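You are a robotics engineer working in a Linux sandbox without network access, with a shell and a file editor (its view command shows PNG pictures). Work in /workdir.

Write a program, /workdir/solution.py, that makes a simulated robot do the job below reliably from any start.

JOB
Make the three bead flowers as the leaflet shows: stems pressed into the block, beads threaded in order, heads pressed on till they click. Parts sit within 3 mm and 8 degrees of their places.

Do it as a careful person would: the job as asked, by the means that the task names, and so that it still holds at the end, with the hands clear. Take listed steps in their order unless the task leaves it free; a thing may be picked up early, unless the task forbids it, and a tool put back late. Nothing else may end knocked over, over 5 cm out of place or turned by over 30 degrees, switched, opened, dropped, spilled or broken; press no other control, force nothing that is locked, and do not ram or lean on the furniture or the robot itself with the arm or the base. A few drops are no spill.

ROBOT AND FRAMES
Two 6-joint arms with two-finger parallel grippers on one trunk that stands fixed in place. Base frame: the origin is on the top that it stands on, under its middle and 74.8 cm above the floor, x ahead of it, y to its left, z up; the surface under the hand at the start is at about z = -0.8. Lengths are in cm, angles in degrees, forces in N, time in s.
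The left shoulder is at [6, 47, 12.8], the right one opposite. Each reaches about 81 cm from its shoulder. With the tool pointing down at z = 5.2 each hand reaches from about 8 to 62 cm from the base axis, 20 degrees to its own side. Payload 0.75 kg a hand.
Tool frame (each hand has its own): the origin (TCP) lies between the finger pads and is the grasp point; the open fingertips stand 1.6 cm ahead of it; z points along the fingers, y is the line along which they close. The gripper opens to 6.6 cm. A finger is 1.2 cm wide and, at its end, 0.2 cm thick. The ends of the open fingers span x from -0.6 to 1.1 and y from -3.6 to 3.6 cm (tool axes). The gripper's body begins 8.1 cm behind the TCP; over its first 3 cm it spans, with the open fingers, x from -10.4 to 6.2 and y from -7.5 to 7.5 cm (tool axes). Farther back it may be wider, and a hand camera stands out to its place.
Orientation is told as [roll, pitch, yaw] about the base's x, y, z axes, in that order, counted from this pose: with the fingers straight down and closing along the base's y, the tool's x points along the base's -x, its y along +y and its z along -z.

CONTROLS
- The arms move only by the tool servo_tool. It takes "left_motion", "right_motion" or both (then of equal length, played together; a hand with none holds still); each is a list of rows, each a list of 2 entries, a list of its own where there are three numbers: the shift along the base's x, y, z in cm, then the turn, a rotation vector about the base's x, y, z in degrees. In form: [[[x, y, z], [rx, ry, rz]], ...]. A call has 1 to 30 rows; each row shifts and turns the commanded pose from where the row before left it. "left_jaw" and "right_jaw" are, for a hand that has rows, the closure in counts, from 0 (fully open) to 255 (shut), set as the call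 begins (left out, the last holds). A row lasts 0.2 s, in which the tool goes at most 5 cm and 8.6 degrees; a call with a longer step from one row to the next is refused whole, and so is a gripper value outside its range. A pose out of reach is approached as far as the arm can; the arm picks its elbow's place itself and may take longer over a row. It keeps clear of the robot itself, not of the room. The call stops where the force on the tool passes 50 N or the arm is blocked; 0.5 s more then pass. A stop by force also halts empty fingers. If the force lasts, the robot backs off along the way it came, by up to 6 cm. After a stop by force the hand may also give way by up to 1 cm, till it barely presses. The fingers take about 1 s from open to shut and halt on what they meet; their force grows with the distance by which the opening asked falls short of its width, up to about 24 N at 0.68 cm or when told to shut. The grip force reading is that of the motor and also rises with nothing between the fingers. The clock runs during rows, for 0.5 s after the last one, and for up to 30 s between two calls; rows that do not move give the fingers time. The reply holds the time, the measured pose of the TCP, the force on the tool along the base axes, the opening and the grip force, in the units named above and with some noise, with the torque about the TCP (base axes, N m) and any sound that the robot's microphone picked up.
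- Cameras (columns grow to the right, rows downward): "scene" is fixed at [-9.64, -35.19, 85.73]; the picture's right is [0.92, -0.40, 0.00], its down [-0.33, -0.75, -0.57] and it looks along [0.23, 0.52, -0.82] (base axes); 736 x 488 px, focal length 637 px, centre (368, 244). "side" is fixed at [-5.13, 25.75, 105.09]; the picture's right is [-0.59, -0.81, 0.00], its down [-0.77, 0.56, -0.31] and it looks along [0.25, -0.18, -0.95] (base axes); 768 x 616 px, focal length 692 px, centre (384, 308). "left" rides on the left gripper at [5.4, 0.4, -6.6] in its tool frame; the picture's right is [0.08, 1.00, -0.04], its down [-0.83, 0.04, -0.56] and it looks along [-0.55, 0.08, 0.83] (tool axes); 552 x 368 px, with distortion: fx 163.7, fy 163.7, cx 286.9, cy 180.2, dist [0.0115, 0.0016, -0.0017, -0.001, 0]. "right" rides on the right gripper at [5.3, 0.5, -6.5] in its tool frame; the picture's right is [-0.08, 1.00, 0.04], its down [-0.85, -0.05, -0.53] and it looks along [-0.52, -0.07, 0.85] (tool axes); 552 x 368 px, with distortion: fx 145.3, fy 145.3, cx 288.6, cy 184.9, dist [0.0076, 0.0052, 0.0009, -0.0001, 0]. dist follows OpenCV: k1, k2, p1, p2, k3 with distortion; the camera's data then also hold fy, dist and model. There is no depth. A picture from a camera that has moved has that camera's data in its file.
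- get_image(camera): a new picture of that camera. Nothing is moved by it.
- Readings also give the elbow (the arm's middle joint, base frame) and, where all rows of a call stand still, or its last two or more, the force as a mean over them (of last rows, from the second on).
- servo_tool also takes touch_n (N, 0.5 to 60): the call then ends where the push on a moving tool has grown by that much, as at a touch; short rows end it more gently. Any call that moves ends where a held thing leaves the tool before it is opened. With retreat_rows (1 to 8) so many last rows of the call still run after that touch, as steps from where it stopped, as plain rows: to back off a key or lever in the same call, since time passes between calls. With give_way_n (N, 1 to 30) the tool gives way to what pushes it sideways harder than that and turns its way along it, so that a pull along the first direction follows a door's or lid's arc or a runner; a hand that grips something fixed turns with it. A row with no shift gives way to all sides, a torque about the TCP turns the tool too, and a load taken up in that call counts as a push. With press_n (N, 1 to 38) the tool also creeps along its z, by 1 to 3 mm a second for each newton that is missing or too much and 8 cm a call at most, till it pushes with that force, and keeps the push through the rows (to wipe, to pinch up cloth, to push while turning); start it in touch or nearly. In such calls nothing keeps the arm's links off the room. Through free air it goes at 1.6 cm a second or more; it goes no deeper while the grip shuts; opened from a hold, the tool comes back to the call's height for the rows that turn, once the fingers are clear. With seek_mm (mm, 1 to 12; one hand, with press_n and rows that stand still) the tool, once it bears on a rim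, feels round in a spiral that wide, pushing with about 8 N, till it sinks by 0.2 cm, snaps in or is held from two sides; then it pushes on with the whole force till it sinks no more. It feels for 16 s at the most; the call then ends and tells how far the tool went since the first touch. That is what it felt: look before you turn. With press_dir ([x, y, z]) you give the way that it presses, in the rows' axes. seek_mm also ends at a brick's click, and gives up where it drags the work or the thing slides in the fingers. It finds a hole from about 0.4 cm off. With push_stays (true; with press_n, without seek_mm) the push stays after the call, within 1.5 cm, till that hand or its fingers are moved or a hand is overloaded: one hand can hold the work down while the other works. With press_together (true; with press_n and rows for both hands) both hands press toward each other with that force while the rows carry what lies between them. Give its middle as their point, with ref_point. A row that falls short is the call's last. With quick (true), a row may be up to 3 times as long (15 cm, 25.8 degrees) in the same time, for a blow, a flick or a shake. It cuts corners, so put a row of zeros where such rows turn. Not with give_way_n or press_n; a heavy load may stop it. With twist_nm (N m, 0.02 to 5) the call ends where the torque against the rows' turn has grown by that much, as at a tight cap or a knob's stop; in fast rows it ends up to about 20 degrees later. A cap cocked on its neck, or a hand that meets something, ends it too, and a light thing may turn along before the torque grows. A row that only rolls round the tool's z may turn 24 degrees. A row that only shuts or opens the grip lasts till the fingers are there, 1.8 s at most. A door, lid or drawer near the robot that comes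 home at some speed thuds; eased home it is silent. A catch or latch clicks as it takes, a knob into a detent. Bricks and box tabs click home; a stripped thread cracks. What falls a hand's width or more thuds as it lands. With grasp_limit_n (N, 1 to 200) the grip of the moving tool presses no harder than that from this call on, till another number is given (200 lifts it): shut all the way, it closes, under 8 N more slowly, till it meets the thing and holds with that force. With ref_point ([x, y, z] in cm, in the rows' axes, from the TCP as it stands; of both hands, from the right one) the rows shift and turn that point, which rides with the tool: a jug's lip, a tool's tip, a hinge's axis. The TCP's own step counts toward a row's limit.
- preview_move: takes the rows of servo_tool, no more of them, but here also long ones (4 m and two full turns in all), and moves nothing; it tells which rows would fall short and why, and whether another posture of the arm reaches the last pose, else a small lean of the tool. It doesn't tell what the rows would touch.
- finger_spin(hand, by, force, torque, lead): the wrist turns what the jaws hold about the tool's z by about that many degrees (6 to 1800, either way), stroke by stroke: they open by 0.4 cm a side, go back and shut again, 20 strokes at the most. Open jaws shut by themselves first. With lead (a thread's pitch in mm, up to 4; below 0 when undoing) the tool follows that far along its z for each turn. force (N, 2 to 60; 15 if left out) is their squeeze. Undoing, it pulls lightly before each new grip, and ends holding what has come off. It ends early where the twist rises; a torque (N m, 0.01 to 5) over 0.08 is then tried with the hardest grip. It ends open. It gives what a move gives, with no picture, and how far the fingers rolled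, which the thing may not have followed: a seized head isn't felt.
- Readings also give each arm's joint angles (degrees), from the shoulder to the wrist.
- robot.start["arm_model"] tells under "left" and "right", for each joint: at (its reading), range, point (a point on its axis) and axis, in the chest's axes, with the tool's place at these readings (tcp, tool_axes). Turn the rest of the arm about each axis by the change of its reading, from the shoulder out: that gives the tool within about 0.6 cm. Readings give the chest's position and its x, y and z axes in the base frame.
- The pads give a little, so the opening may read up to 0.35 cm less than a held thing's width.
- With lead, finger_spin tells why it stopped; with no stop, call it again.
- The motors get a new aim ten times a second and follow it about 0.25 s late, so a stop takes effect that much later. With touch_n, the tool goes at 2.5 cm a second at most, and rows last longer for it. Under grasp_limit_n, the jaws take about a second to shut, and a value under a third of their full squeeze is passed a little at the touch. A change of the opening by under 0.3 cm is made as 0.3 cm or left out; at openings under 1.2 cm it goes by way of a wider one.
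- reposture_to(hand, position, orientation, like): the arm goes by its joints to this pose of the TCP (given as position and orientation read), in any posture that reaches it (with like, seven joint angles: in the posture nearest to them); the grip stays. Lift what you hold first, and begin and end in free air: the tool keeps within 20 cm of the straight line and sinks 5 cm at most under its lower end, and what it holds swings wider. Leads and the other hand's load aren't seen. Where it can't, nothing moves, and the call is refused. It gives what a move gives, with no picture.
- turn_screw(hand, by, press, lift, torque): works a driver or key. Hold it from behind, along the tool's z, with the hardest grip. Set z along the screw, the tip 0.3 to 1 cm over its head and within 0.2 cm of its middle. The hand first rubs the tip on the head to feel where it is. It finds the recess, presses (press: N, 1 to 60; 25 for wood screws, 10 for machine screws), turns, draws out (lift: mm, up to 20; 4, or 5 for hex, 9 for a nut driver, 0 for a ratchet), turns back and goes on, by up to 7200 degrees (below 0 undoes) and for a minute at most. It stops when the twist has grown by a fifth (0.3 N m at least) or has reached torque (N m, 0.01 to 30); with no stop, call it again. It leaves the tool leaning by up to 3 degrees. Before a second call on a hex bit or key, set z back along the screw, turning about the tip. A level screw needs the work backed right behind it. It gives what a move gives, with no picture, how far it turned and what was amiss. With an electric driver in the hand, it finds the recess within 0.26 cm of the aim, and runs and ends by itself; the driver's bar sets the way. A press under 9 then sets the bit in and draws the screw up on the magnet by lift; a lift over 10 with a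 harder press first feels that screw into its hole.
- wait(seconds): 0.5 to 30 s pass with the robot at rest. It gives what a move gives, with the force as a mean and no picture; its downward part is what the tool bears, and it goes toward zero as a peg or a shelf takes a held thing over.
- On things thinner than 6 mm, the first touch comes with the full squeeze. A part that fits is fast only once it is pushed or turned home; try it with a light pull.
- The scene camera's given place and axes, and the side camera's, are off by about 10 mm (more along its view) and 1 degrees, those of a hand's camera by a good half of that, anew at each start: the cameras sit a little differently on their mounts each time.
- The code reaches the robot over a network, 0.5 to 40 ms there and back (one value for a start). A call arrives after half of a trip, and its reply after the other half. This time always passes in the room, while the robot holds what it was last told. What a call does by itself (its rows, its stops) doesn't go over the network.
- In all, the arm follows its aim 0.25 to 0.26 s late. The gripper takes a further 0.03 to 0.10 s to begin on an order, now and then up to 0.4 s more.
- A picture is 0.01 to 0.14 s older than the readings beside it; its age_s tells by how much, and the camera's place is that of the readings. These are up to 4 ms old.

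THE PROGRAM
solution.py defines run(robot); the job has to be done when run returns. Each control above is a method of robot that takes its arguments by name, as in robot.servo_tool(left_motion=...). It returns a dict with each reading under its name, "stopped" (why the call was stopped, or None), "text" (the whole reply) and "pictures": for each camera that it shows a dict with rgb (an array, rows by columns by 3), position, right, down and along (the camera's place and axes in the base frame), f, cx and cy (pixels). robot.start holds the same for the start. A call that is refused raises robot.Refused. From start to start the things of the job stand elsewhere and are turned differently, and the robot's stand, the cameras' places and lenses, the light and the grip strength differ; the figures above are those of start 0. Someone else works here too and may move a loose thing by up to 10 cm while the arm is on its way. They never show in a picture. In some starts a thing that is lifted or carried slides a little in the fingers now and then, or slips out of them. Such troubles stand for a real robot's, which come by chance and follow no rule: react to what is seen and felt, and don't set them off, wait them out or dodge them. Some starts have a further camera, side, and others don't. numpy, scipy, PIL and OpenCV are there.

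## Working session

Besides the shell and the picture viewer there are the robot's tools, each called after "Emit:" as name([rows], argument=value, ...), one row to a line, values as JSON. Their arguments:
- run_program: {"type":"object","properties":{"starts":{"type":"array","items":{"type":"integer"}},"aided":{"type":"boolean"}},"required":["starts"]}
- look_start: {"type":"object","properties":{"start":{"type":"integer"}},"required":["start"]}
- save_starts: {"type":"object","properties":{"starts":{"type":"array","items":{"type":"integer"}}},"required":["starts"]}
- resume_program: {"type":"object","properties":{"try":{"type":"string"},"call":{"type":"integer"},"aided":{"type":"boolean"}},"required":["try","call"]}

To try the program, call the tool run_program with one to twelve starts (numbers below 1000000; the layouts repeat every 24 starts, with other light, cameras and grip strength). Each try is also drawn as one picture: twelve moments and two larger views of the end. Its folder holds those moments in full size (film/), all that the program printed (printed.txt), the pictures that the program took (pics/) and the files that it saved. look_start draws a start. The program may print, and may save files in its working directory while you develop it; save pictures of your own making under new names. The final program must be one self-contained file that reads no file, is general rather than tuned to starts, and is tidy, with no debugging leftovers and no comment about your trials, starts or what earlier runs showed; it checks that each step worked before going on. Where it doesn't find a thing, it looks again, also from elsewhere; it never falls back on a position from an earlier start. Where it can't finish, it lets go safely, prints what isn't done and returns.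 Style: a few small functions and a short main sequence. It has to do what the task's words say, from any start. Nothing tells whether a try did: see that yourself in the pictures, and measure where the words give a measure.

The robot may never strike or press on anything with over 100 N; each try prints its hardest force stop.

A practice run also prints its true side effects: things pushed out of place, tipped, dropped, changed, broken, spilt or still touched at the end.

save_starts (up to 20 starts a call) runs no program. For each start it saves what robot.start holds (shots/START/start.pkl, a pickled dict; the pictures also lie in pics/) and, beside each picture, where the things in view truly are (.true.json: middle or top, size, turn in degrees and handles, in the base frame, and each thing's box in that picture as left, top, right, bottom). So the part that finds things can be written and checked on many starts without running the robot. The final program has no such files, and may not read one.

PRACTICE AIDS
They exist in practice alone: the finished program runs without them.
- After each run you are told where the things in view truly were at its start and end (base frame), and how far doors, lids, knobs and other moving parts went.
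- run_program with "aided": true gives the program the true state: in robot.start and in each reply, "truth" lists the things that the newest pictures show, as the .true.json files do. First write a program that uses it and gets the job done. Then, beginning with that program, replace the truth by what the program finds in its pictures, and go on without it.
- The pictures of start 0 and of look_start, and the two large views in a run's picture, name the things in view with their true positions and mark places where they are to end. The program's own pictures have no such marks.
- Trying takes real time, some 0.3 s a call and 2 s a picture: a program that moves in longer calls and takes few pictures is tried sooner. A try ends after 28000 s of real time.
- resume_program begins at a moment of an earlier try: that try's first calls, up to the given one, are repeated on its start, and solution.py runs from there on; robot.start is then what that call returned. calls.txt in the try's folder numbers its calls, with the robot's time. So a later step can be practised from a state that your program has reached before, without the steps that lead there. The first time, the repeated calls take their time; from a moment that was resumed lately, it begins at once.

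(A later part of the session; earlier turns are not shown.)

```bash
cd /workdir && cat src/c_cal.py src/d_parts.py src/e_survey.py
```

```text
# ---------------------------------------------------------------- calibration

class Matches:
    """Spots that show in two pictures each: the two views and the two rays in their cameras' axes."""

    def __init__(self, views):
        self.views, found = views, []
        features = [self.features(view) for view in views]
        for (i, (rays_i, looks_i)), (j, (rays_j, looks_j)) in itertools.combinations(enumerate(features), 2):
            if min(len(rays_i), len(rays_j)) < 2:
                continue
            apart = np.sqrt(np.maximum(2 - 2 * looks_i @ looks_j.T, 0))
            best, two = apart.argmin(1), np.partition(apart, 1, axis=1)
            sure = (two[:, 0] < 0.75 * two[:, 1]) & (apart.argmin(0)[best] == np.arange(len(best)))
            found += [((i, j), (rays_i[k], rays_j[best[k]])) for k in np.flatnonzero(sure)]
        self.pairs, self.rays = map(np.array, zip(*found))

    @staticmethod
    def features(view):
        sift = cv2.SIFT_create(contrastThreshold=0.015, enable_precise_upscale=True)
        spots, looks = sift.detectAndCompute(cv2.cvtColor(view.rgb, cv2.COLOR_RGB2GRAY),
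                                             1 - cv2.dilate(view.hidden, np.ones((11, 11))))
        small = [i for i, spot in enumerate(spots) if spot.size < 12]
        if not small:
            return [], []
        return view.local_rays([spots[i].pt for i in small]), np.sqrt(looks / looks.sum(1, keepdims=True))[small]

    def lines(self, cameras):
        origins = np.array([camera.p for camera in cameras])[self.pairs]
        rays = np.einsum("nkij,nkj->nki", np.array([camera.R for camera in cameras])[self.pairs], self.rays)
        return origins[:, 0], origins[:, 1], rays[:, 0], rays[:, 1]

    def misses(self, cameras):
        """Angles by which the two rays of each match pass each other."""
        a, b, u, v = self.lines(cameras)
        base = unit(a - b)
        return np.degrees(np.sum(np.cross(u, v) * base, 1) / np.hypot(norm(np.cross(u, base)), norm(np.cross(v, base))))

    def points(self):
        """The places of the spots whose rays meet clearly."""
        cameras = [view.pose for view in self.views]
        a, b, u, v = self.lines(cameras)
        normal = np.cross(u, v)
        depth = np.sum(np.cross(b - a, v) * normal, 1) / np.sum(normal * normal, 1)
        return (a + depth[:, None] * u)[(abs(self.misses(cameras)) < 0.15) & (norm(normal) > 0.15) & (depth > 10)]


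def calibrate(arms, matches):
    """Finds the joint offsets and camera mounts with which the rays of all matches meet."""
    spread = np.tile(np.repeat([2.0, 1.5, 3.0, 0.5, 0.5], [1, 2, 3, 3, 3]), len(arms))

    def misses(x):
        for arm, own in zip(arms, np.split(x * spread, len(arms))):
            arm.offsets, arm.mount = own[:6], Pose(arm.told_mount.p + own[6:9], turn(own[9:]) @ arm.told_mount.R)
        return matches.misses([view.arm.tool(view.q + view.arm.offsets) * view.arm.mount for view in matches.views])

    x, eye = np.zeros(len(spread)), np.eye(len(spread))
    for scale in (4, 3, 2, 1.2, 0.7, 0.4, 0.25, 0.15, 0.15, 0.15):
        miss, step = misses(x), np.zeros(len(x))
        slopes = np.stack([(misses(x + 1e-3 * nudge) - miss) / 1e-3 for nudge in eye], 1)
        for _ in range(4):
            weights = 1 / (1 + ((miss + slopes @ step) / scale) ** 2) / scale
            step = -np.linalg.lstsq(np.r_[slopes * weights[:, None], eye], np.r_[miss * weights, x], rcond=None)[0]
        x = x + step
    if np.sum(abs(misses(x)) < 0.15) < max(100, 0.1 * len(miss)):
        raise Failed("the hand cameras' pictures do not fit together")
    for arm in arms:
        balance_colours(arm, [view for view in matches.views if view.arm is arm])
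    for view in matches.views:
        view.follow_arm()


def balance_colours(arm, views):
    """Takes a camera's colour cast from its grey fingers."""
    pixels = np.median([view.rgb[views[0].hidden > 0] for view in views], 0)
    gains = FINGER_GREY / pixels[pixels.sum(1) <= np.percentile(pixels.sum(1), 60)].mean(0)
    arm.balance = gains / gains.min()


# ---------------------------------------------------------------- the kit

STEMS = {"yellow": (9.07, 3), "green": (13.7, 5), "orange": (12.55, 4)}   # length, and beads that fit on it
BEADS = {"green": ("round", 3), "purple": ("cube", 2), "teal": ("barrel", 1), "pink": ("round", 2),
         "orange": ("disc", 2), "yellow": ("barrel", 1), "white": ("round", 1)}
BLOCK, RING_SPACING, STEM_DEPTH, HEAD_DEPTH = np.array([22, 8, 3.2]), 7.0, 2.2, 1.2


@dataclass(eq=False)
class Part:
    """A part of the kit. Its frame lies in the middle of its foot, with z up along its hole."""
    sort: str
    colour: str
    pieces: list
    waist: float            # height at which it is gripped
    sides: int = 0          # faces or petals; 0 for a round part
    pose: Pose = None       # None while its place is unknown

    def __post_init__(self):
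        self.points = np.concatenate([piece.points for piece in self.pieces])
        self.radius, self.height = norm(flat(self.points)).max(), self.points[:, 2].max()

    def __str__(self):
        return f"{self.colour} {self.sort}"

    @property
    def middle(self):
        return self.pose(self.waist * Z)

    @property
    def upright(self):
        return angle(self.pose.axis, Z) < 20

    @property
    def solid(self):
        half = np.array([self.radius, self.radius, self.height / 2])
        return Solid(self.pose * Pose(half * Z), half, self.radius)

    def resting(self, place, lean, yaw):
        """The part as it lies with its middle over a place, leaning towards the yaw."""
        rotation = turn(Z * yaw) @ turn(Y * lean) @ turn(Z * 180 / (self.sides or 0.5))
        return self.at(Pose(place - flat(rotation[:, 2]) * self.waist - Z * np.min(self.points @ rotation[2]), rotation))

    def at(self, pose):
        return replace(self, pose=pose)

    def scaled(self, scale):
        pieces = [replace(piece, points=scale * piece.points) for piece in self.pieces]
        return replace(self, pieces=pieces, waist=scale * self.waist)


def bead(colour, form):
    radius, end, half = {"round": (1.2, 0.62, 1.03), "disc": (1.5, 1.4, 0.57), "barrel": (0.98, 0.74, 1.3),
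                         "cube": (1.38, 1.38, 1.0)}[form]
    profile = [(np.sqrt(radius**2 - (radius**2 - end**2) * t * t), half * (1 + t)) for t in np.linspace(-1, 1, 7)]
    sides = 4 if form == "cube" else 0
    holes = [Piece(lathe([(0.43, half + way * half)], 16), None, way * Z) for way in (1, -1)]
    return Part("bead", colour, [Piece(lathe(profile, sides or 24), colour)] + holes, half, sides)


def blossom(colour, petals, spread, width, low, high):
    plate = [lathe([(width, low), (width, high)], 16) + spread * way for way in circle(petals)]
    plate.append(lathe([(spread, low), (spread, high)]))
    eye = lathe([(0.78, high), (0.73, high + 0.28), (0.4, high + 0.43), (0, high + 0.48)])
    pieces = [socket()] + [Piece(points, colour) for points in plate] + [Piece(eye, "yellow", Z)]
    return Part("head", colour, pieces, (low + high) / 2, petals)


def rod(colour, radius, low, high):
    return Piece(lathe([(radius - 0.1, low), (radius, low + 0.4), (radius, high - 0.1), (radius - 0.05, high)], 16), colour)


def socket():
    return Piece(lathe([(0.98, 0), (0.92, 1.45)]), "green")


def kit():
    cup = lathe([(0.9, 1.45), (1.25, 1.7), (1.53, 2.2), (1.65, 3), (1.56, 3.75), (1.38, 4.62)])
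    parts = [Part("stem", colour, [rod(colour.replace("green", "olive"), 0.28, 0, length)], length - 2)
             for colour, (length, _) in STEMS.items()]
    parts += [Part("head", "red", [socket(), Piece(cup, "red")], 3.0),
              blossom("blue", 5, 1.3, 0.97, 1.45, 2.4), blossom("white", 9, 1.77, 0.51, 1.4, 2.25)]
    return parts + [bead(colour, form) for colour, (form, count) in BEADS.items() for _ in range(count)]


def ring(colour, scale):
    """A coloured ring on the block and the hole in it."""
    return [Piece(1.8 * scale * circle(32), colour, Z), Piece(0.41 * scale * circle(16), None, Z)]


def nudged(pose, x, pivot):
    """A pose shifted by x[:3] and turned by x[3:] about a point of its own."""
    return Pose(pose(pivot) + x[:3], turn(x[3:6]) @ pose.R) * Pose(-pivot)


def share(counts):
    """The share of some outlines that lies on edges."""
    return counts[0].sum() / (counts[1].sum() + 8)


def measure(views, part, reach, spread):
    """The pose of a part that lies within reach of where it is thought to be, and how well its pieces show there.

    spread tells by how much it may be shifted along x, y, z and tipped about x, y.
    """
    def model(x):
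        return list(itertools.product([nudged(part.pose, x, part.waist * Z)], part.pieces))
    x, counts = fit(views, model, [*spread, 15 if part.sides or not part.upright else 0.01], reach)
    return nudged(part.pose, x, part.waist * Z), counts


def certainty(part, counts):
    """How well a part shows: the mean share of its outlines of each colour, and of its hole, that lies on edges."""
    colours = np.array([str(piece.colour) for piece in part.pieces])
    groups = [counts[:, colours == colour] for colour in set(colours)]
    return np.mean([share(group) for group in groups if group[1].sum() > 0.08 * counts[1].sum()] or [0])


def surest(found):
    return max(found, key=lambda item: item[1])


def locate(views, part, reach, rise=0.3):
    """The pose of a part that may be off by reach and rise, and how certain it is. A standing stem has its end in a hole."""
    lean = 0.5
    if part.sort == "stem" and part.upright:
        part, lean = replace(part, pieces=[rod(part.pieces[0].colour, part.radius, 4.2, part.height)]), 1.5
    pose, counts = measure(views, part, reach, [reach, reach, rise, lean, lean])
    return pose, certainty(part, counts)


# ---------------------------------------------------------------- maps of the table

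CELL = 0.25


def grid(xs, ys):
    return np.stack(np.meshgrid(np.arange(*xs, CELL), np.arange(*ys, CELL), 0, indexing="ij"), -1)[:, :, 0]


TABLE = grid((-8, 74), (-32, 72))


def mosaic(views, places, facing=Z, sharpness=6, images=None):
    """The colours at some places, mostly from the views that look straight at them; grey where none does."""
    total, weight = 0 if images else 1e-3, 1e-5
    for view, image in zip(views, images or [view.colours for view in views]):
        pixels = view.project(places)
        clear = sample(cv2.erode(1 - view.hidden, np.ones((9, 9)), borderValue=0), pixels)
        worth = clear * np.maximum(unit(view.pose.p - places) @ facing, 0) ** sharpness
        total, weight = total + sample(image, pixels) * worth[..., None], weight + worth
    return (total / weight[..., None]).astype(np.float32)


def annulus(inner, outer):
    steps = np.arange(-int(outer / CELL), int(outer / CELL) + 1) * CELL
    radii = np.hypot(*np.meshgrid(steps, steps))
    return ((radii >= inner) & (radii <= outer)).astype(np.uint8)


def around(image, inner, outer):
    """The mean of a map over a ring round each cell."""
    return cv2.filter2D(image, -1, annulus(inner, outer) / annulus(inner, outer).sum())


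def spot(image, radius, colour):
    """By how much round spots of this radius and colour stand out in a mosaic."""
    like = likeness(image, colour)
    return np.maximum(around(like, 0, 0.8 * radius) - 0.8 * around(like, 1.3 * radius + 0.1, 1.3 * radius + 0.5), 0)


def hole(image):
    """By how much each cell of a mosaic is darker than all of a small ring round it."""
    light = around(logs(image).mean(2), 0, 0.3)
    return np.tanh(np.maximum(cv2.erode(light, annulus(0.55, 0.76)) - light, 0) / 0.2)


def value_at(image, places):
    return sample(image, (places - TABLE[0, 0])[..., 1::-1] / CELL)


def peaks(score, count):
    """The places and values of a map's highest peaks."""
    tops = (score == cv2.dilate(score, np.ones((11, 11)))) & (score > 0)
    best = np.argsort(-score[tops])[:count]
    return list(zip(TABLE[tops][best], score[tops][best]))


def nearest_views(views, place, count=5):
    """The nearest views of a place, all from one hand."""
    showing = [view for view in views if view.shows(view.project(place + circle(6))).all()]
    showing = sorted(showing, key=lambda view: norm(view.pose.p - place))[:count + 2]
    return max(([view for view in showing if view.arm is other.arm] for other in showing), key=len, default=[])[:count]


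# ---------------------------------------------------------------- the leaflet

def leaflet_plane(points):
    """A frame at the foot of the leaning plane that holds most points: x to the right, y up the sheet."""
    points = points[(points[:, 2] > 3.5) & (norm(points) < 110)]
    a, b, c = points[RANDOM.integers(len(points), size=(3, 500))]
    normals = unit(np.cross(b - a, c - a))
    near = abs(normals @ points.T - np.sum(normals * a, 1)[:, None]) < 0.6
    points = points[near[np.argmax(near.sum(1) * (abs(normals[:, 0]) > 0.5))]]
    middle = points[points[:, 1] > -22].mean(0)
    normal = np.linalg.svd(points - middle, full_matrices=False)[2][2]
    normal = -np.sign(normal[0]) * normal
    right = unit(np.cross(Z, normal))
    up = np.cross(normal, right)
    return Pose(middle - up * middle[2] / up[2], np.stack([right, up, normal], 1)), points


class Leaflet:
    """The leaflet seen flat, measured by the brown block drawn on it. It and the sheet beside it stand before a wall."""

    def __init__(self, views, points):
        self.pose, points = leaflet_plane(points)
        self.page = grid((-25, 38), (0, 35))
        image = mosaic(views, self.pose(self.page), self.pose.axis, 3)
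        paper = np.median(image[norm(self.page - [5, 14, 0]) < 11], 0)
        self.image = image * paper.mean() / paper
        brown = (likeness(self.image, "brown") > 0.3) & (self.image.mean(2) < 0.75 * paper.mean())
        labels, count = ndimage.label(ndimage.binary_opening(brown & (abs(self.page[..., 1] - 3.5) < 2.5), np.ones((24, 6))))
        if not count:
            raise Failed("the leaflet was not found")
        block = self.page[labels == 1 + np.argmax(np.bincount(labels.ravel())[1:])]
        self.corner, width = np.array([block[:, 0].min(), np.percentile(block[:, 1], 97)]), np.ptp(block[:, 0])
        self.zoom = width / BLOCK[0]
        spans = [self.corner[0] + width * np.array([-0.44, 1.05])]
        beyond = [x for x in self.pose.inv(points)[:, 0] if x > spans[0][1] + 12]
        spans += [(min(beyond) - 4, min(beyond) + 45)] if beyond else []
        self.sheets = [Solid(self.pose * Pose(np.array([(left + right) / 2, 0.52 * width, -8])),
                             np.array([(right - left) / 2, 0.54 * width, 8])) for left, right in spans]

    def read(self, parts):
        """For each stem the beads and the head that the drawing shows on it: the best matching use of all parts."""
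        likes = {part.colour: np.sqrt(likeness(self.image, part.colour)) for part in parts}

        def match(part, column, below):
            height = sum(other.height + 0.12 for other in below) + part.waist + 0.25
            spots = lattice([-0.7, 0, 0.7], np.linspace(-0.6, 0.6, 4) * min(part.waist, 1)) + [4 + 7 * column, height]
            cells = (self.corner + self.zoom * spots - self.page[0, 0, :2]) / CELL
            return sample(likes[part.colour], cells[:, ::-1]).mean()

        beams = [(0, [])]
        for column, (_, count) in enumerate(STEMS.values()):
            for level, sort in enumerate(["bead"] * count + ["head"]):
                beams = [(score + match(part, column, used[len(used) - level:]), used + [part]) for score, used in beams
                         for part in {p.colour: p for p in parts if p.sort == sort and p not in used}.values()]
                beams = sorted(beams, key=lambda beam: -beam[0])[:60]
        order = iter(beams[0][1])
        self.scores = beams[0][0], beams[1][0]  #DEV
        return [[stem] + list(itertools.islice(order, STEMS[stem.colour][1] + 1)) for stem in parts[:3]]
```

```bash
cd /workdir && cat src/f_scene.py
```

```text
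# ---------------------------------------------------------------- the scene

RACK = np.array([20.5, 6.5, 3.0])
USUAL_TABLE = -0.5
SURE, FAINT = 0.4, 0.25   # the share of an outline that must show to find a part, and to know it again


@dataclass(eq=False)
class Flower:
    parts: list          # stem, beads, head
    scale: float
    foot: Pose           # the middle of its ring on the block
    done: int = 0        # how many of the parts are mounted
    firm: bool = True    # false till the last of them has clicked or, if it is a bead, has been seen in its place

    @property
    def last(self):
        return self.parts[self.done - 1]

    @property
    def to_do(self):
        return self.parts[self.done - (not self.firm):]

    def seat(self, index):
        """How far above the ring the foot of one of its parts belongs."""
        return {"stem": -STEM_DEPTH * self.scale, "bead": sum(part.height for part in self.parts[1:index]),
                "head": self.parts[0].height - (STEM_DEPTH + HEAD_DEPTH) * self.scale}[self.parts[index].sort]

    @property
    def mouth(self):
        """How far above the ring the next part meets the flower."""
        return self.parts[0].height + self.seat(0) if self.done else 0.0

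    @property
    def depth(self):
        """How far the hand takes the next part beyond the mouth. A bead slides the rest."""
        part, whole = self.parts[self.done], self.mouth - self.seat(self.done)
        return max(part.height + 0.4, whole - 4.5) if part.sort == "bead" else whole

    def stand(self, foot):
        self.foot = foot
        for index, part in enumerate(self.parts[:self.done]):
            part.pose = foot * Pose(Z * self.seat(index), turn(Z * heading((foot.inv * part.pose).R[:, 0])))

    def add(self, pose, firm):
        self.parts[self.done].pose, self.done, self.firm = pose, self.done + 1, firm
        self.stand(self.foot)

    def undo(self):
        self.last.pose, self.done, self.firm = None, self.done - 1, True

    def column(self):
        """The ring and all that surely is mounted on it, as one upright thing."""
        stem, count = self.parts[0], len(self.parts) - len(self.to_do)
        pieces = ring(stem.colour, self.scale)
        for part in self.parts[1:count][-2:]:
            pieces += [Piece((self.foot.inv * part.pose)(p.points), p.colour) for p in part.pieces if p.faces is None]
        if 0 < count < len(self.parts):
            pieces.append(rod(stem.colour, stem.radius, sum(part.height for part in self.parts[1:count]), self.mouth))
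        return Part("flower", stem.colour, pieces, self.mouth, pose=Pose(self.foot.p, swing(self.foot.axis, Z) @ self.foot.R))

    def map(self, views):
        """How much each place looks like the flower's uppermost bead or head, or like its ring."""
        if self.done < 2:
            return spot(mosaic(views, TABLE + Z * self.foot.p, sharpness=3), 1.8, self.parts[0].colour)
        return np.max([spot(mosaic(views, TABLE + Z * part.middle, sharpness=3), part.radius, part.colour)
                       for part in self.parts[1:self.done][-2:]], 0)


def find_block(views, flowers, stretch):
    """The pose of the block's top, with x from the first ring to the last, and by how much it is larger than thought."""
    first, second, third = (flower.map(views) + 0.02 for flower in flowers)
    spacing, columns = RING_SPACING * flowers[0].scale, [flower.column().pieces for flower in flowers]
    found = []
    for place, score in peaks(second, 12):
        scores = score * value_at(first, place - spacing * circle(120)) * value_at(third, place + spacing * circle(120))
        found.append((scores.max(), Pose(place + Z * flowers[1].foot.p, turn(Z * 3.0 * scores.argmax()))))
    guess = max(found, key=lambda item: item[0])[1]

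    def model(x):
        top = Pose(guess.p + x[:3], turn(Z * x[3]) @ guess.R * (1 + x[4]))
        return [(top * Pose(X * spacing * (i - 1)), piece) for i, pieces in enumerate(columns) for piece in pieces]
    x, counts = fit(nearest_views(views, guess.p, 8), model, [1, 1, 0.6, 5, stretch], 1.0)
    say("   block", share(counts))  #DEV
    if share(counts) < FAINT:
        raise Failed("the block was not found")
    return Pose(guess.p + x[:3], turn(Z * x[3]) @ guess.R), 1 + x[4]


class Scene:
    """What is known of the things on the table."""

    def __init__(self, views, points):
        self.leaflet = Leaflet(views, points)
        orders, foot = self.leaflet.read(kit()), Pose(Z * (USUAL_TABLE + BLOCK[2]))
        self.block, self.scale = find_block(views, [Flower(parts, 1, foot) for parts in orders], 0.06)
        self.table = self.block.p[2] - BLOCK[2] * self.scale
        self.flowers = [Flower([part.scaled(self.scale) for part in parts], self.scale, self.block) for parts in orders]
        self.rack = []
        self.survey(views)
        self.walls = [self.find_wall(views, -self.leaflet.pose.axis, 0), self.find_wall(views, -self.leaflet.pose.R[:, 0], 1)]
        self.clutter = self.find_clutter(mosaic(views, TABLE + Z * (self.table + 1.5)))

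    @property
    def parts(self):
        return [part for flower in self.flowers for part in flower.parts]

    @property
    def loose(self):
        return [part for flower in self.flowers for part in flower.parts[flower.done:]]

    @property
    def stands(self):
        half = BLOCK * self.scale / 2
        return [Solid(self.block + -half * Z, half, 2)] + self.rack

    def flower_of(self, part):
        return next(flower for flower in self.flowers if part in flower.parts)

    def solids(self, but=None):
        return [part.solid for part in self.parts if part.pose is not None and part is not but]

    def ground(self, places):
        """The places on the table, the block or the rack under some points."""
        height = np.full(places.shape[:-1], self.table)
        for stand in self.stands:
            height[stand.distance(flat(places) + stand.pose.p * Z) < 0] = stand.pose.p[2] + stand.half[2]
        return flat(places) + height[..., None] * Z

    def survey(self, views):
        """Finds the block and all loose parts in views from above."""
        for view in views:
            view.hide_load()
            for sheet in self.leaflet.sheets:
                view.hide(sheet.pose(lattice(np.linspace(-1, 1, 9), np.linspace(-0.7, 1, 9), [1]) * sheet.half))
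        self.block = find_block(views, self.flowers, 0.001)[0]
        for index, flower in enumerate(self.flowers):
            flower.stand(self.block * Pose(X * RING_SPACING * self.scale * (index - 1)))
        for part in self.loose:
            part.pose = None
        for stem in sorted((part for part in self.loose if part.sort == "stem"), key=lambda part: -part.height):
            self.choose(stem, views, self.stem_map(stem, views), None, True)
        self.rack = self.rack or [self.find_rack()]
        hands = [[view for view in views if view.arm is arm] for arm in dict.fromkeys(view.arm for view in views)]
        closeness = [np.clip(1.8 - np.min([norm(flat(TABLE - view.pose.p)) for view in own], 0) / 35, 0, 1) for own in hands]
        for level, usual in itertools.product((self.table, self.block.p[2]), (True, False)):
            missing = [part for part in self.loose if part.pose is None and part.sort != "stem"]
            layers = [{height: mosaic(own, TABLE + Z * (level + height), sharpness=4) for height in (1.1, 2.0, 2.6)}
                      for own in hands if missing]
            for part in sorted(missing, key=lambda part: (part.sort == "bead", part.colour == "white", -part.radius)):
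                scores = np.max([part_map(part, images, usual) * close for images, close in zip(layers, closeness)], 0)
                self.choose(part, views, scores, level, usual)

    def stem_map(self, stem, views):
        """How well a thin upright line of the stem's colour and length shows at each place."""
        lines = [cv2.morphologyEx(likeness(view.colours, stem.pieces[0].colour), cv2.MORPH_TOPHAT, np.ones((13, 13)))
                 for view in views]
        lines = [cv2.merge([cv2.dilate(line, np.ones((3, 3)))] * 2) for line in lines]
        layers = [mosaic(views, TABLE + Z * (self.table + height), sharpness=1, images=lines)[..., 0]
                  for height in np.linspace(RACK[2] + 0.6, stem.height, 4)]
        return np.mean(np.sqrt(layers), 0) ** 2

    def choose(self, part, views, scores, level, usual):
        """Tries a part's outline on the highest free peaks of a map, and puts the part where both agree best."""
        taken = self.solids() + self.leaflet.sheets
        places = [(self.ground(place), score) for place, score in peaks(scores, 50)]
        places = [(place, score) for place, score in places
                  if all(solid.distance(place + Z) > 0.4 for solid in taken) and (level is None or abs(place[2] - level) < 1)]
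        best = 0.04 if usual and part.sort != "stem" else 0.07
        for place, score in places[:12]:
            pose, shown = self.match(part, views, place, usual) if 0.7 * score > best else (None, 0)
            if shown > 0.3: say("  ", part, usual, pose.p, shown, float(score))  #DEV
            if shown > SURE and shown**3 * score > best and all(solid.distance(pose(Z * part.waist)) > 0.4 for solid in taken):
                part.pose, best = pose, shown**3 * score

    def match(self, part, views, place, usual):
        """The best fitting pose of a part near a place, among those it usually has or those that a fall gives."""
        views = nearest_views(views, place + Z * min(part.height, 7))
        if part.sort == "stem":
            guesses = [part.resting(flat(place) + Z * (self.table + 0.6), 0, 0)]
        elif usual != (part.colour == "red"):
            guesses = [part.resting(place, 0, yaw) for yaw in (np.arange(3) * 120 / part.sides if part.sides else [0])]
        else:
            guesses = [part.resting(place, 78 if part.sort == "head" else 90, yaw) for yaw in np.arange(0, 360, 45.0)]
        pose, shown = surest(locate(views, guess, 0.9) for guess in guesses)
        for change in RANDOM.normal(0, [0.3, 0.3, 0.6, 0, 0, 15], (8, 6)):
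            if 0.2 < shown < 0.7:
                pose, shown = surest([(pose, shown), locate(views, part.at(nudged(pose, change, part.waist * Z)), 0.7)])
        return pose, shown

    def find_rack(self):
        stems = [flower.parts[0] for flower in self.flowers]
        if any(stem.pose is None for stem in stems):
            raise Failed("not all stems were found")
        a, b = max(itertools.combinations([stem.pose(Z) for stem in stems], 2), key=lambda pair: norm(pair[0] - pair[1]))
        half = RACK * self.scale / 2
        return Solid(Pose(flat(a + b) / 2 + Z * (self.table + half[2]), turn(Z * heading(b - a))), half)

    def find_wall(self, views, way, gap):
        """The wall beyond all things in some direction from the leaflet. It stands a gap off the wooden table's edge."""
        frame = Pose(flat(self.leaflet.pose.p) + Z * self.table, turn(Z * heading(way)))
        things = np.concatenate([thing.points for thing in self.stands + self.solids()])
        places = grid(frame.inv(things)[:, 0].max(initial=16) + np.array([-1, 14]), (-40, 45))
        wood = likeness(mosaic(views, frame(places)), "wood")
        drop = np.percentile(wood[:-6] - wood[6:], 82, axis=1)
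        edge = places[3 + np.argmax(drop) if drop.max() > 0.08 else -1, 0, 0]
        return Solid(frame * Pose(X * (edge + gap + 20)), np.array([20, 200, 200]))

    def find_clutter(self, image):
        """Low posts on the coloured things that are no part of the kit."""
        usual = cv2.medianBlur(image.astype(np.uint8), 45).astype(np.float32)
        coloured = norm((logs(image) - logs(usual)) @ CHROMA_AXES) > 0.17
        places = TABLE[::6, ::6][coloured[::6, ::6]] + Z * (self.table + 1.1)
        for thing in self.stands + self.leaflet.sheets + self.solids():
            places = places[thing.distance(places) > 1.5]
        return [Solid(Pose(place), np.array([1.3, 1.3, 1.1]), 1.3) for place in places]


def part_map(part, images, upright):
    """How much each place looks like a bead or a head, in mosaics made at several heights."""
    top = images[min(images, key=lambda height: abs(height - part.height))]
    body = spot(images[1.1 if part.waist < 1.6 else 2.0], 0.95 * part.radius, part.colour)
    if not upright or part.colour == "red":
        return body
    if part.sort == "head":
        return spot(top, 0.8, "yellow") * around(likeness(top, part.colour), 1.2, 1.9)
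    if part.colour == "white":
        return hole(top) * around(likeness(top, "white") * top.mean(2) / 255, 0.5, 1.0)
    return (cv2.dilate(body, np.ones((5, 5))) + 0.2) * hole(top) + 0.2 * body
```

```bash
cd /workdir && cat src/g_plan.py
```

```text
# ---------------------------------------------------------------- free space

# Balls (x, y, z, radius) that cover the links, the hand and one finger.
UPPER_ARM_BALLS = np.array([[0, 0, 18, 3], [0, 0, 24, 3], [0, 0, 30, 4.5], [6, -2.5, 30, 3.5], [6, 2.5, 30, 3.5]])
FOREARM_BALLS = lattice([0], [0], np.arange(4, 30, 3.6), [3.5])
HAND_BALLS = np.r_[lattice([-1.9, 0.8], np.linspace(-5.7, 5.7, 5), [-8.6], [2.4]), lattice([0], [0], [-13, -16.5, -20], [4]),
                   [[6, 0.4, -7.4, 1.7], [4.5, 0, -10.5, 1.8], [-8.7, 0, -11.5, 3.7], [-5, 0, -14, 2.8]]]
FINGER_BALLS = np.array([[0.3 + side * spread, y, z, radius] for side in (-1, 1) for spread, y, z, radius in
                         [(0.3, 0.1, 1.3, 0.3), (0.4, 0.3, 0.3, 0.45), (0.6, 0.6, -1.2, 0.75),
                          (1.1, 1.2, -3.2, 1.5), (1.4, 1.3, -5.5, 1.7)]])
LEAST_ROOM = 0.15


def post(place, radius, half_height, lean=0.0):
    return Solid(Pose(place, turn(Y * lean)), np.array([radius, radius, half_height]), radius)


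def robot_solids(arms):
    """The trunk and the arms' bases."""
    solids = [post(0 * Z, 5.5, 4), post(0 * Z, 4.2, 10), post(8 * Z, 3, 60, -19)]
    for foot in (flat(arm.shoulder) for arm in arms):
        solids += [Solid(Pose(foot - 6 * X), np.array([16.5, 10.5, 1])), post(foot, 11, 8.5), post(foot, 6.7, 19)]
    return solids


def balls(arm, q, gap, load=None):
    """Middles and radii of balls that cover an arm and the part that it holds."""
    upper, fore, _, tool = arm.links(q)
    finger = FINGER_BALLS + [0, gap / 2, 0, 0]
    groups = [(upper, UPPER_ARM_BALLS), (fore, FOREARM_BALLS), (tool, np.r_[HAND_BALLS, finger, finger * [1, -1, 1, 1]])]
    if load:
        heights = np.arange(min(load.radius, load.height / 2), load.height, 1.5)
        groups.append((tool * load.pose, lattice([0], [0], heights, [load.radius])))
    return np.concatenate([frame(group[:, :3]) for frame, group in groups]), np.concatenate([g[:, 3] for _, g in groups])


def stacked(solids):
    """Many solids as one, whose distance has a row for each."""
    p, rotations, half, rounding = map(np.array, zip(*[(s.pose.p, s.pose.R, s.half, s.rounding) for s in solids]))
    return Solid(Pose(p[:, None], rotations), half[:, None], rounding[:, None])


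class Room:
    """The free space round all things but one part."""

    def __init__(self, scene, arms, part=None, extra=()):
        fixed = robot_solids(arms) + scene.stands + scene.leaflet.sheets + scene.walls
        self.solids = stacked([*fixed, *scene.solids(but=part), *extra])
        self.clutter, self.table = stacked(scene.clutter + scene.walls), scene.table

    def clearance(self, arm, q, gap, load=None, height=-2):
        """How far an arm stays from all things, and from a height over the table."""
        middles, radii = balls(arm, q, gap, load)
        return min(np.min(self.solids.distance(middles) - radii), np.min(middles[:, 2] - radii) - self.table - height)

    def crowds(self, arm, pose):
        return self.clearance(arm, arm.joints_for(pose), FULL_GAP, arm.load) < 2

    def allows(self, arm, poses):
        """Whether the tool can go straight through some poses with room to spare."""
        least = min(self.clearance(arm, arm.goal, arm.gap, arm.load) - 0.3, 1)
        path = [q for a, b in zip(poses, poses[1:]) for q in arm.postures(a, b, 2)][:-1]
        return all(q is not None and self.clearance(arm, q, arm.gap, arm.load) > least for q in path)

    def cost(self, arm, pose, rise, gap):
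        """How awkward it is to come straight down onto a pose; infinite if it can't be done."""
        postures = []
        for height in np.linspace(0, rise, 3):
            postures.append(arm.joints_for(pose + height * Z, 6))
            if postures[-1] is None:
                return np.inf
        middles, radii = balls(arm, postures[0], gap)
        lows = middles[:, 2] - radii - self.table
        room = min(lows[radii > 1].min() + 0.3, *(self.clearance(arm, q, gap) for q in postures))
        if room < LEAST_ROOM:
            return np.inf
        clutter = np.min(self.clutter.distance(middles[lows < 3]) - radii[lows < 3], initial=0.5)
        _, _, elbow, roll, _, spin = postures[-1]
        strain = (max(65 - elbow, 0) / 20) ** 2 + (max(elbow - 150, 0) / 15) ** 2 + (roll / 45) ** 2 + (spin / 150) ** 2
        return strain + 1.5 / min(room, 2) + 3 * (0.5 - clutter)

    def route(self, arm, goal, gap):
        """Postures by which an arm gets to a goal: the shortest way that leaves room."""
        def room(a, b):
            count = int(np.sum(abs(a - b) * [1, 1, 0.8, 0.3, 0.5, 0.2]) / 2) + 2
            return min(self.clearance(arm, q, gap, arm.load, 2) for q in np.linspace(a, b, count))

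        def ways_out(q):
            lifts = [arm.joints_for(arm.tool(q) + height * Z) for height in (4, 8, 13, 18)]
            ways = [[q]] + [[q, lift] for lift in lifts if lift is not None]
            ways += [way + [np.array([q[0], 2, 78, 0, 100, q[5]])] for way in ways]
            return [(min(map(room, way, way[1:] or way)), way) for way in ways]

        starts, ends = ways_out(arm.goal), ways_out(goal)
        wanted = min(2, starts[0][0] - 0.1, ends[0][0] - 0.1)
        routes = [(min(a, b), out[-1], back[-1], out + back[::-1]) for a, out in starts for b, back in ends]
        best = (-np.inf, None)
        for most, a, b, route in sorted(routes, key=lambda item: np.sum(5 + norm(np.diff(item[3], axis=0)[:, :3]))):
            if best[0] < min(most, wanted):
                best = max(best, (min(most, room(a, b)), route[1:]), key=lambda item: item[0])
        if best[0] < min(wanted, 0):
            raise Failed(f"no free way for the {arm.side} arm")
        return best[1]


# ---------------------------------------------------------------- planning grasps

PAD = np.array([0.3, 0, FINGERTIP])   # the middle between the fingers' ends
HOVER, EASY = 6.0, 6.0                # height of approach; cost up to which no other plan is tried


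@dataclass
class Move:
    """An arm carries a part from the tool pose grasp to the tool pose target; held is its pose in the tool's frame."""
    cost: float = np.inf
    arm: Arm = None
    held: Pose = None
    grasp: Pose = None
    target: Pose = None
    mounts: bool = False


def cheapest(moves):
    return min(moves, key=lambda move: move.cost, default=Move())


def opening(part, held):
    return min(2 * abs(held(part.points)[:, 1]).max() + 1.7, FULL_GAP)


def grasp_pose(part, yaw, tilt):
    """The fingers reach a little beyond the part's middle, but stay off the ground."""
    tool = tool_pose(part.middle, yaw, tilt)
    spare = part.middle[2] - part.pose(part.points)[:, 2].min() - 0.35 - 0.5 * abs(tool.R[2, 0])
    return tool * Pose(Z * min(0.45 if part.sort == "bead" else 0.75, spare / -tool.axis[2]) - PAD)


def grasps(part):
    """Lists of tool poses that hold a part alike."""
    if part.upright:
        yaws = heading(part.pose.R[:, 0]) + (45 + 90 * np.arange(4) if part.sides == 4 else
                                             90 + np.arange(0, 360, 180 / (part.sides or 12)))
        return [[grasp_pose(part, yaw, tilt) for yaw in yaws] for tilt in range(-30, 41, 10)]
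    yaws = heading(part.pose.axis) + np.array([0, 180])
    return [[grasp_pose(part, yaw, tilt)] for yaw in yaws for tilt in range(-40, 51, 10)]


def aligned(tool, held, goal):
    """The tool pose, turned as little as can be, that puts a held part's foot and axis onto those of a goal."""
    rotation = swing((tool * held).axis, goal.axis) @ tool.R
    return Pose(goal.p - rotation @ held.p, rotation)


class Planner:
    """Finds the next move for one part. With some chance in its costs, it does not repeat a plan that failed."""

    def __init__(self, scene, arms, part, chance=0, extra=()):
        self.scene, self.arms, self.part, self.flower = scene, arms, part, scene.flower_of(part)
        self.room, self.chance, self.due = Room(scene, arms, part, extra), chance, part is self.flower.to_do[0]
        self.held = [Move(0, arm, arm.load.pose, arm.pose) for arm in arms if arm.load]

    def cost(self, arm, pose, rise, gap, usual_tilt):
        return self.room.cost(arm, pose, rise, gap) + (angle(pose.axis, -Z) / usual_tilt) ** 2 + self.chance * RANDOM.random()

    def holds(self, part):
        """Each arm's cheapest grasp for each way to hold a part. Only a head has a right way up."""
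        ends = [part.pose] if part.upright or part.sort == "head" else [part.pose, part.pose * Pose(Z * part.height, DOWN)]
        moves = []
        for arm, poses in itertools.product(self.arms, grasps(part)):
            gap = opening(part, poses[0].inv * part.pose)
            best = cheapest(Move(self.cost(arm, pose, HOVER, gap, 18), arm, grasp=pose) for pose in poses)
            moves += [replace(best, held=best.grasp.inv * end) for end in ends]
        return sorted(moves, key=lambda move: move.cost)

    def carry(self, holds, goals, rise=HOVER):
        """The cheapest way to bring the part to one of some poses."""
        best = Move()
        for hold in holds:
            gap = opening(self.part, hold.held)
            for target in (goal * hold.held.inv for goal in goals if hold.cost < best.cost):
                cost = hold.cost + self.cost(hold.arm, target, rise, gap, 25)
                best = cheapest([best, replace(hold, cost=cost, target=target)])
        return best

    def stand(self, holds, place, rise=HOVER):
        return self.carry(holds, [Pose(place, turn(Z * yaw)) for yaw in np.arange(0.0, 360, 20)], rise)

    def mount(self, holds):
        flower = self.flower
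        holds = [hold for hold in holds if self.part.sort != "head" or angle(hold.held.axis, -Z) < 35]
        return replace(self.stand(holds, flower.foot(Z * (flower.mouth - flower.depth)), flower.depth + 4), mounts=True)

    def press(self):
        """The cheapest way to set shut fingertips on top of the flower."""
        top = max((part.pose(Z * part.height) for part in self.flower.parts[:self.flower.done]), key=Z.dot) + 0.4 * Z
        tools = [tool_pose(top, yaw, tilt) * Pose(-PAD) for yaw, tilt in lattice(range(0, 360, 20), [-15, 0, 10, 20])]
        return cheapest(Move(self.cost(arm, tool, 4, 0, 10), arm, target=tool) for arm in self.arms for tool in tools)

    def spots(self, start):
        """Free places on the table that the arms nearest to a start and to the flower reach well."""
        places = lattice(np.arange(8, 50, 1.5), np.arange(-18, 50, 1.5), [self.scene.table + 1])
        free = np.minimum(self.room.solids.distance(places).min(0), self.room.clutter.distance(places).min(0) + 1)
        score = np.minimum(free, 7) - 0.02 * norm(places - start) - 100 * (free < self.part.radius + 1.5)
        for end in (start, self.flower.foot.p):
            arm = min(self.arms, key=lambda arm: norm(arm.shoulder - end))
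            score -= 0.6 * np.maximum(abs(norm(flat(places - arm.shoulder)) - 39) - 11, 0)
        for _ in range(4):
            place = places[np.argmax(score)]
            if score.max() > -50:
                yield place - Z
            score[norm(places - place) < 7] = -100

    def with_outlook(self, move, part, best):
        """The better of the best move so far and one that leaves the part lying so, with the cost of going on from there."""
        if move.cost >= best.cost:
            return best
        holds = self.holds(part)
        if not self.due:
            then = holds[0]
        elif part.upright or part.sort == "stem":
            then = self.mount(holds)
        else:
            then = self.stand(holds, self.scene.ground(part.middle))
        return cheapest([best, replace(move, cost=move.cost + then.cost)])

    def fetch(self):
        """Mounts the part if that is due and easy; else stands it on a better spot, or first lays it another way round."""
        holds = self.held or self.holds(self.part)
        part, stands = self.part.at(self.part.pose or holds[0].grasp * holds[0].held), self.part.sort != "stem"
        best = self.mount(holds) if not stands or (self.due and part.upright and not self.held) else Move()
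        spots = list(self.spots(part.middle)) if best.cost > EASY else []
        for spot in spots * stands:
            best = self.with_outlook(self.stand(holds, spot), part.resting(spot, 0, 0), best)
        if best.cost == np.inf and not part.upright:
            base = flat(part.middle) + Z * part.pose(part.points)[:, 2].min()
            for spot, yaw in itertools.product(spots, np.arange(0.0, 360, 45)):
                turned = part.at(nudged(part.pose, np.r_[spot - base, 0, 0, yaw], part.waist * Z))
                best = self.with_outlook(self.carry(holds, [turned.pose]), turned, best)
        return best

    def lay_aside(self):
        return cheapest(self.stand(self.held, spot) for spot in self.spots(self.flower.foot.p))

    def next_move(self):
        if self.part.pose is None and not self.held:
            raise Failed(f"the {self.part} is not in sight")
        move = self.fetch() if self.flower.firm else self.press()
        if move.cost == np.inf:
            raise Failed(f"no way to get at the {self.part}")
        return move


def hemmed_in(scene, arms, part):
    """Whether the flowers, once they stand, will be much in the way to a loose part."""
    flowers = [post(flower.foot.p, 2, flower.parts[0].height) for flower in scene.flowers]
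    now, later = (Planner(scene, arms, part, extra=extra).holds(part)[0].cost for extra in ([], flowers))
    return later > now + EASY
```

```bash
cd /workdir && cat src/h_act.py src/i_main.py
```

```text
# ---------------------------------------------------------------- handling one part

# Offsets (ahead, sideways) at which a part is offered when it meets a rim.
PECKS = [(0, 0), (-0.1, 0), (-0.03, 0), (-0.06, 0.1), (-0.06, -0.1), (0.12, 0), (-0.18, 0), (0.08, 0.13), (0.08, -0.13),
         (0.26, 0), (-0.28, 0)]
FREE_WAY = {"stem": 1.55, "bead": 1.25, "head": 0.65}   # a part that gets this far is not on a rim
GRIPPED_PUSH, MOST_PUSH = 16, 40   # the hardest push on a part in the fingers, and with shut fingertips


def travel(arm, room, pose, gap):
    """Brings the hand to a pose by a free way; empty fingers take the given opening."""
    goal, arm.lead, arm.heard = arm.joints_for(pose), np.zeros(6), ""
    if goal is None:
        raise Failed(f"out of the {arm.side} arm's reach")
    for via in room.route(arm, goal, gap):
        arm.play([via], None if arm.load else gap)


def glance(arm, room, pose, point):
    """Views of a point from up to two free places beside a pose of the tool, and then from that pose."""
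    way, side, views = flat(point - pose(arm.mount.p)), 3 * pose.R[:, 1], []
    ahead = unit(way) * np.clip(norm(way), 4, 6)
    for shift in (ahead + side, 0.4 * ahead - side, ahead - side, side, -side, ahead + 4 * Z, -0.6 * ahead, 4 * Z):
        if len(views) < 2 and room.allows(arm, [arm.tool(arm.goal), pose + shift, pose]):
            arm.line(pose + shift)
            views.append(look(arm))
    arm.line(pose)
    return views + [look(arm)]


def take(arm, room, part, move):
    """Finds a part precisely, grips it and lifts it."""
    travel(arm, room, move.grasp + HOVER * Z, opening(part, move.held))
    views = glance(arm, room, move.grasp + (HOVER - 1) * Z, part.middle)
    found = [locate(views, part.at(part.pose + rise * Z), 1.4, 0.8) for rise in (0, 0.9, -0.9)]
    pose, shown = max(found, key=lambda item: item[1] - 0.02 * norm(item[0].p - part.pose.p))
    note("see", part, views, pose, shown)  #DEV
    if shown < FAINT:
        raise Failed(f"the {part} is no longer where it was")
    grasp = pose * part.pose.inv * move.grasp
    arm.sink(grasp, PAD)
    arm.grip(0)
    held = arm.pose.inv * grasp * move.held
    note("grip", part, arm, grasp, held, move)  #DEV
    width = min(np.ptp(move.held(part.points)[:, 1]), 2 * part.radius)
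    if not 0.87 * width - 0.13 < arm.gap < 1.2 * width:
        raise Failed(f"the fingers have no good hold of the {part}")
    arm.load, part.pose = part.at(held + Y * (move.held.p - held.p)), None
    arm.line(grasp + HOVER * Z, 1.2)


def let_go(arm):
    """Opens the fingers and tells where the part was."""
    pose, gap, arm.load = arm.pose * arm.load.pose, opening(arm.load, arm.load.pose), None
    arm.grip(gap)
    return pose


def back_off(arm):
    """Lifts the hand clear after trouble. It keeps a part that it still holds."""
    if arm.gap < 0.2:
        arm.load = None
    if not arm.load:
        arm.grip(min(arm.gap + 1, FULL_GAP))
    arm.play([q for q in arm.postures(arm.pose, arm.pose + HOVER * Z, 1.5) if q is not None])
    arm.sync()


def check_hold(arm, views):
    """Measures how the part sits in the fingers, in which it may have slid or tipped, and masks it in the views."""
    part, riding = arm.load.at(arm.pose * arm.load.pose), [view.in_hand() for view in views]
    slips = [np.r_[-way * Z, 0, 0, 0] for way in (0, 0.5, 1)]
    if part.sort == "stem":
        slips += [np.r_[0, 0, 0, tip * arm.pose.R[:, 1]] for tip in (4, -4, 8, -8)]
    found = [(part.pose, FAINT)]
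    for slip in slips:
        guess = part.at(nudged(part.pose, slip, part.waist * Z))
        pose, counts = measure(riding, guess, 0.7 + 0.05 * part.height, [0.2, 0.2, 0.2, 2, 2])
        found.append((pose, certainty(part, counts) - 0.15 * slip.any()))
    note("hold", arm, views, *surest(found), [c for _, c in found[1:]])  #DEV
    arm.load.pose = arm.pose.inv * surest(found)[0]
    for view in views:
        view.hide_load()


def put_down(arm, room, part, move):
    """Sets the held part down on the table."""
    travel(arm, room, move.target + HOVER * Z, arm.gap)
    check_hold(arm, [look(arm)])
    target = aligned(move.target, arm.load.pose, move.target * move.held)
    arm.sink(target + -0.2 * Z, PAD)
    note("put", part, arm, target)  #DEV
    pose = let_go(arm)
    part.pose = pose + Z * (move.target(move.held.p) - pose.p)
    arm.line(target + HOVER * Z, 2)


def find_flower(views, flower):
    """Measures where a flower stands."""
    foot, counts = measure(views, flower.column(), 1.2, [1, 1, 0.3, 1, 1])
    note("column", flower, flower.column(), views, foot, counts)  #DEV
    if np.sort(counts[0] / (counts[1] + 8))[-2:].mean() < SURE:
        raise Failed("the block is no longer where it was")
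    flower.stand(foot)


def engage(arm, room, flower, hover):
    """Offers the held part till stem and hole find each other; gives the tool pose at which they met."""
    for ahead, sideways in PECKS:
        views = glance(arm, room, hover, flower.foot.p)
        check_hold(arm, views)
        find_flower(views, flower)
        entry = aligned(hover, arm.load.pose, Pose(flower.foot(Z * flower.mouth)))
        entry += ahead * np.cross(entry.R[:, 1], Z) + sideways * entry.R[:, 1]
        arm.sink(entry + 0.3 * Z, arm.load.pose.p)
        note("over", flower, arm, entry, (ahead, sideways), [look(arm)])  #DEV
        if arm.probe(entry, FREE_WAY[arm.load.sort] + 0.4) > FREE_WAY[arm.load.sort]:
            return entry
        note("blocked", flower, arm, entry, [look(arm)])  #DEV
        arm.line(entry + 4 * Z, 1.5)
    raise Failed(f"the {arm.load} does not go on")


def push(arm, pose, most):
    """Pushes down harder and harder, and tells whether the thing below clicked or bore the hardest push."""
    for force in np.arange(6, most + 6, 5):
        if "snap" not in arm.heard and arm.push < most and arm.pose.p[2] > pose.p[2] - 1.6:
            arm.press(pose + Z * (arm.pose.p - pose.p), force)
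            say("      press", force, arm.push, arm.pose.p - pose.p)  #DEV
    home = "snap" in arm.heard or arm.push > 0.9 * most
    arm.press(pose + Z * (arm.pose.p - pose.p), 0)
    return home


def find_mounted(views, part):
    """The pose of a part on its flower, or None if it does not show there."""
    pose, shown = locate(views, replace(part, pieces=[piece for piece in part.pieces if piece.colour]), 0.6, 0.4)
    note("sits", part, views, pose, shown)  #DEV
    return pose if shown > SURE and norm(pose.p - part.pose.p) < 1 else None


def mount(arm, room, flower, move):
    """Puts the held part on its flower."""
    sort, depth = arm.load.sort, flower.depth
    hover = move.target + (depth + 4) * Z
    travel(arm, room, hover, arm.gap)
    end = engage(arm, room, flower, hover) + -depth * Z
    if sort == "head":
        push(arm, end, GRIPPED_PUSH)
    else:
        arm.line(end, 0.7)
    note("in", flower, arm, end)  #DEV
    flower.add(let_go(arm), firm="snap" in arm.heard)
    arm.line(hover, 2)
    if sort == "bead":
        flower.firm = bool(find_mounted(glance(arm, room, hover, flower.foot.p), flower.last))


def make_sure(arm, room, flower, move):
    """Looks for the part that was put on last. Shut fingertips press a stem or a head till it clicks."""
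    part, hover = flower.last, move.target + 4 * Z
    travel(arm, room, hover, FULL_GAP)
    views = glance(arm, room, hover, flower.foot.p)
    pose = part.sort == "head" and find_mounted(views, part)
    if not pose:
        find_flower(views, flower)
        pose = find_mounted(views, part)
    flower.firm = bool(pose) and part.sort == "bead"
    if pose and not flower.firm:
        touch = move.target + ((pose if part.sort == "head" else part.pose)(Z * part.height) - move.target(PAD))
        arm.grip(0)
        arm.sink(touch + 0.2 * Z, PAD)
        arm.line(touch + -0.2 * Z)
        flower.firm = push(arm, touch, MOST_PUSH)
        arm.line(hover)
    if not flower.firm:
        flower.undo()
        raise Failed(f"the {part} is not on its flower")


# ---------------------------------------------------------------- the job

# Viewpoints (x, y, z, yaw, tilt) from which the hand cameras see the whole table.
TOURS = {"left": [(40, 40, 26, 30, 15), (37, 40, 25, 67, 8), (30, 39, 24, 113, -4), (34, 34, 25, 100, -15),
                  (31, 22, 24, 62, -8), (26, 12, 25, 0, 25), (14, 14, 24, 10, 0), (36, 7, 24, -22, 6),
                  (22, 4, 24, -70, 15), (16, 16, 24, -108, -13), (34, 20, 24, -76, -15), (35, 38, 24, -120, -3),
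                  (31, 37, 25, -30, 0)],
         "right": [(29, -23, 24, 99, 6), (39, -13, 24, 41, 20), (26, -2, 24, 79, -2), (16, -6, 24, 18, -8),
                   (35, -5, 24, -56, -12), (23, -12, 24, -95, -2), (36, -16, 24, -44, -9), (29, -37, 25, 20, 0)]}
RESTS = {"left": (30, 45, 25, 0, 0), "right": (30, -45, 25, 0, 0)}
MOST_MOVES, MOST_TRIES = 8, 5   # moves for one part, and tries for one move


def viewpoint(arm, x, y, z, yaw, tilt):
    """A pose high over the table, and higher by what hangs from the hand."""
    return tool_pose([x, y, z + (arm.load.waist if arm.load else 0)], yaw, tilt)


class Builder:
    """Works with one arm at a time while the other one rests."""

    def __init__(self, robot):
        self.troubles, self.scene, self.part = (Failed, robot.Refused), None, None
        self.arms = [Arm(robot, side) for side in TOURS]
        self.busy = self.arms[-1]

    def go(self, pose):
        if self.scene:
            travel(self.busy, Room(self.scene, self.arms), pose, FULL_GAP)
        else:
            self.busy.play([self.busy.joints_for(pose)], FULL_GAP)

    def use(self, arm):
        """Sends the arm that worked last to its resting place unless it goes on."""
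        if self.busy is not arm:
            self.go(viewpoint(self.busy, *RESTS[self.busy.side]))
        self.busy = arm or self.busy

    def tour(self, scatter):
        """Pictures of the whole table, from viewpoints that are scattered round the usual ones."""
        views = []
        for arm in self.arms:
            self.use(arm)
            for place in TOURS[arm.side]:
                pose = viewpoint(arm, *(place + scatter * RANDOM.uniform(-1, 1, 5) * [1, 1, 0.3, 5, 2]))
                if arm.joints_for(pose) is not None and not (self.scene and Room(self.scene, self.arms).crowds(arm, pose)):
                    self.go(pose)
                    views.append(look(arm))
        return views

    def get_bearings(self):
        """Calibrates the arms, reads the leaflet and finds the kit."""
        for arm in self.arms:
            arm.sync()
        for scatter in (0, 1, 1.5):
            try:
                matches = Matches(self.tour(scatter))
                calibrate(self.arms, matches)
                self.scene = Scene(matches.views, matches.points())
                note("scene", self)  #DEV
                return
            except Failed as trouble:
                print(f"Looking again: {trouble}")
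        raise Failed("the kit was not found")

    def advance(self, chance):
        """Plans one move with the part at hand and makes it."""
        planner = Planner(self.scene, self.arms, self.part, chance)
        move, room, flower = planner.next_move(), planner.room, planner.flower
        note("move", self, planner.part, move)  #DEV
        self.use(move.arm)
        if not flower.firm:
            return make_sure(move.arm, room, flower, move)
        if not move.arm.load:
            take(move.arm, room, self.part, move)
        if move.mounts:
            mount(move.arm, room, flower, move)
        else:
            put_down(move.arm, room, self.part, move)

    def recover(self):
        """A part that slipped right over its flower may be on it. After other trouble, all is looked at anew."""
        arm, flower = self.busy, self.scene.flower_of(self.part)
        pose = arm.load and arm.pose * arm.load.pose
        back_off(arm)
        if pose and not arm.load and norm(flat(pose.p - flower.foot.p)) < 1 and self.part is flower.to_do[0]:
            flower.add(pose, firm=False)
        else:
            self.scene.survey(self.tour(3))
            note("scene", self)  #DEV

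    def handle(self, part):
        """Makes one move with a part. After trouble it looks again and tries another way."""
        self.part = part
        for failures in range(MOST_TRIES):
            try:
                if failures:
                    self.recover()
                return self.advance(chance=failures)
            except self.troubles as trouble:
                print(f"Trouble with the {part}: {trouble}")
        raise Failed(f"the {part} could not be handled")

    def add(self, flower):
        """Mounts a flower's next part."""
        part = flower.to_do[0]
        for _ in range(MOST_MOVES):
            self.handle(part)
            if part not in flower.to_do:
                return
        raise Failed(f"the {part} could not be mounted")

    def make_room(self):
        """Moves the beads and heads that the flowers would hem in to free spots."""
        for part in self.scene.loose:
            if part.sort != "stem" and part.pose and hemmed_in(self.scene, self.arms, part):
                self.handle(part)

    def withdraw(self):
        """Sets down what a hand still holds and takes the hands clear."""
        for arm in self.arms:
            try:
                if arm.load:
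                    planner = Planner(self.scene, self.arms, self.part)
                    self.use(arm)
                    put_down(arm, planner.room, self.part, planner.lay_aside())
                self.use(None)
            except self.troubles as trouble:
                print(f"The {self.busy.side} hand is not clear: {trouble}")


def run(robot):
    builder = Builder(robot)
    try:
        builder.get_bearings()
        builder.make_room()
        for sort in ("stem", "bead", "head"):
            for flower in sorted(builder.scene.flowers, key=lambda flower: flower.parts[0].height):
                while flower.to_do and flower.to_do[0].sort == sort:
                    builder.add(flower)
        print("The three flowers are made.")
    except builder.troubles as trouble:
        left = [str(part) for flower in builder.scene.flowers for part in flower.to_do] if builder.scene else ["all parts"]
        print(f"Stopped: {trouble}. Not mounted: {', '.join(left)}.")
    builder.withdraw()
```

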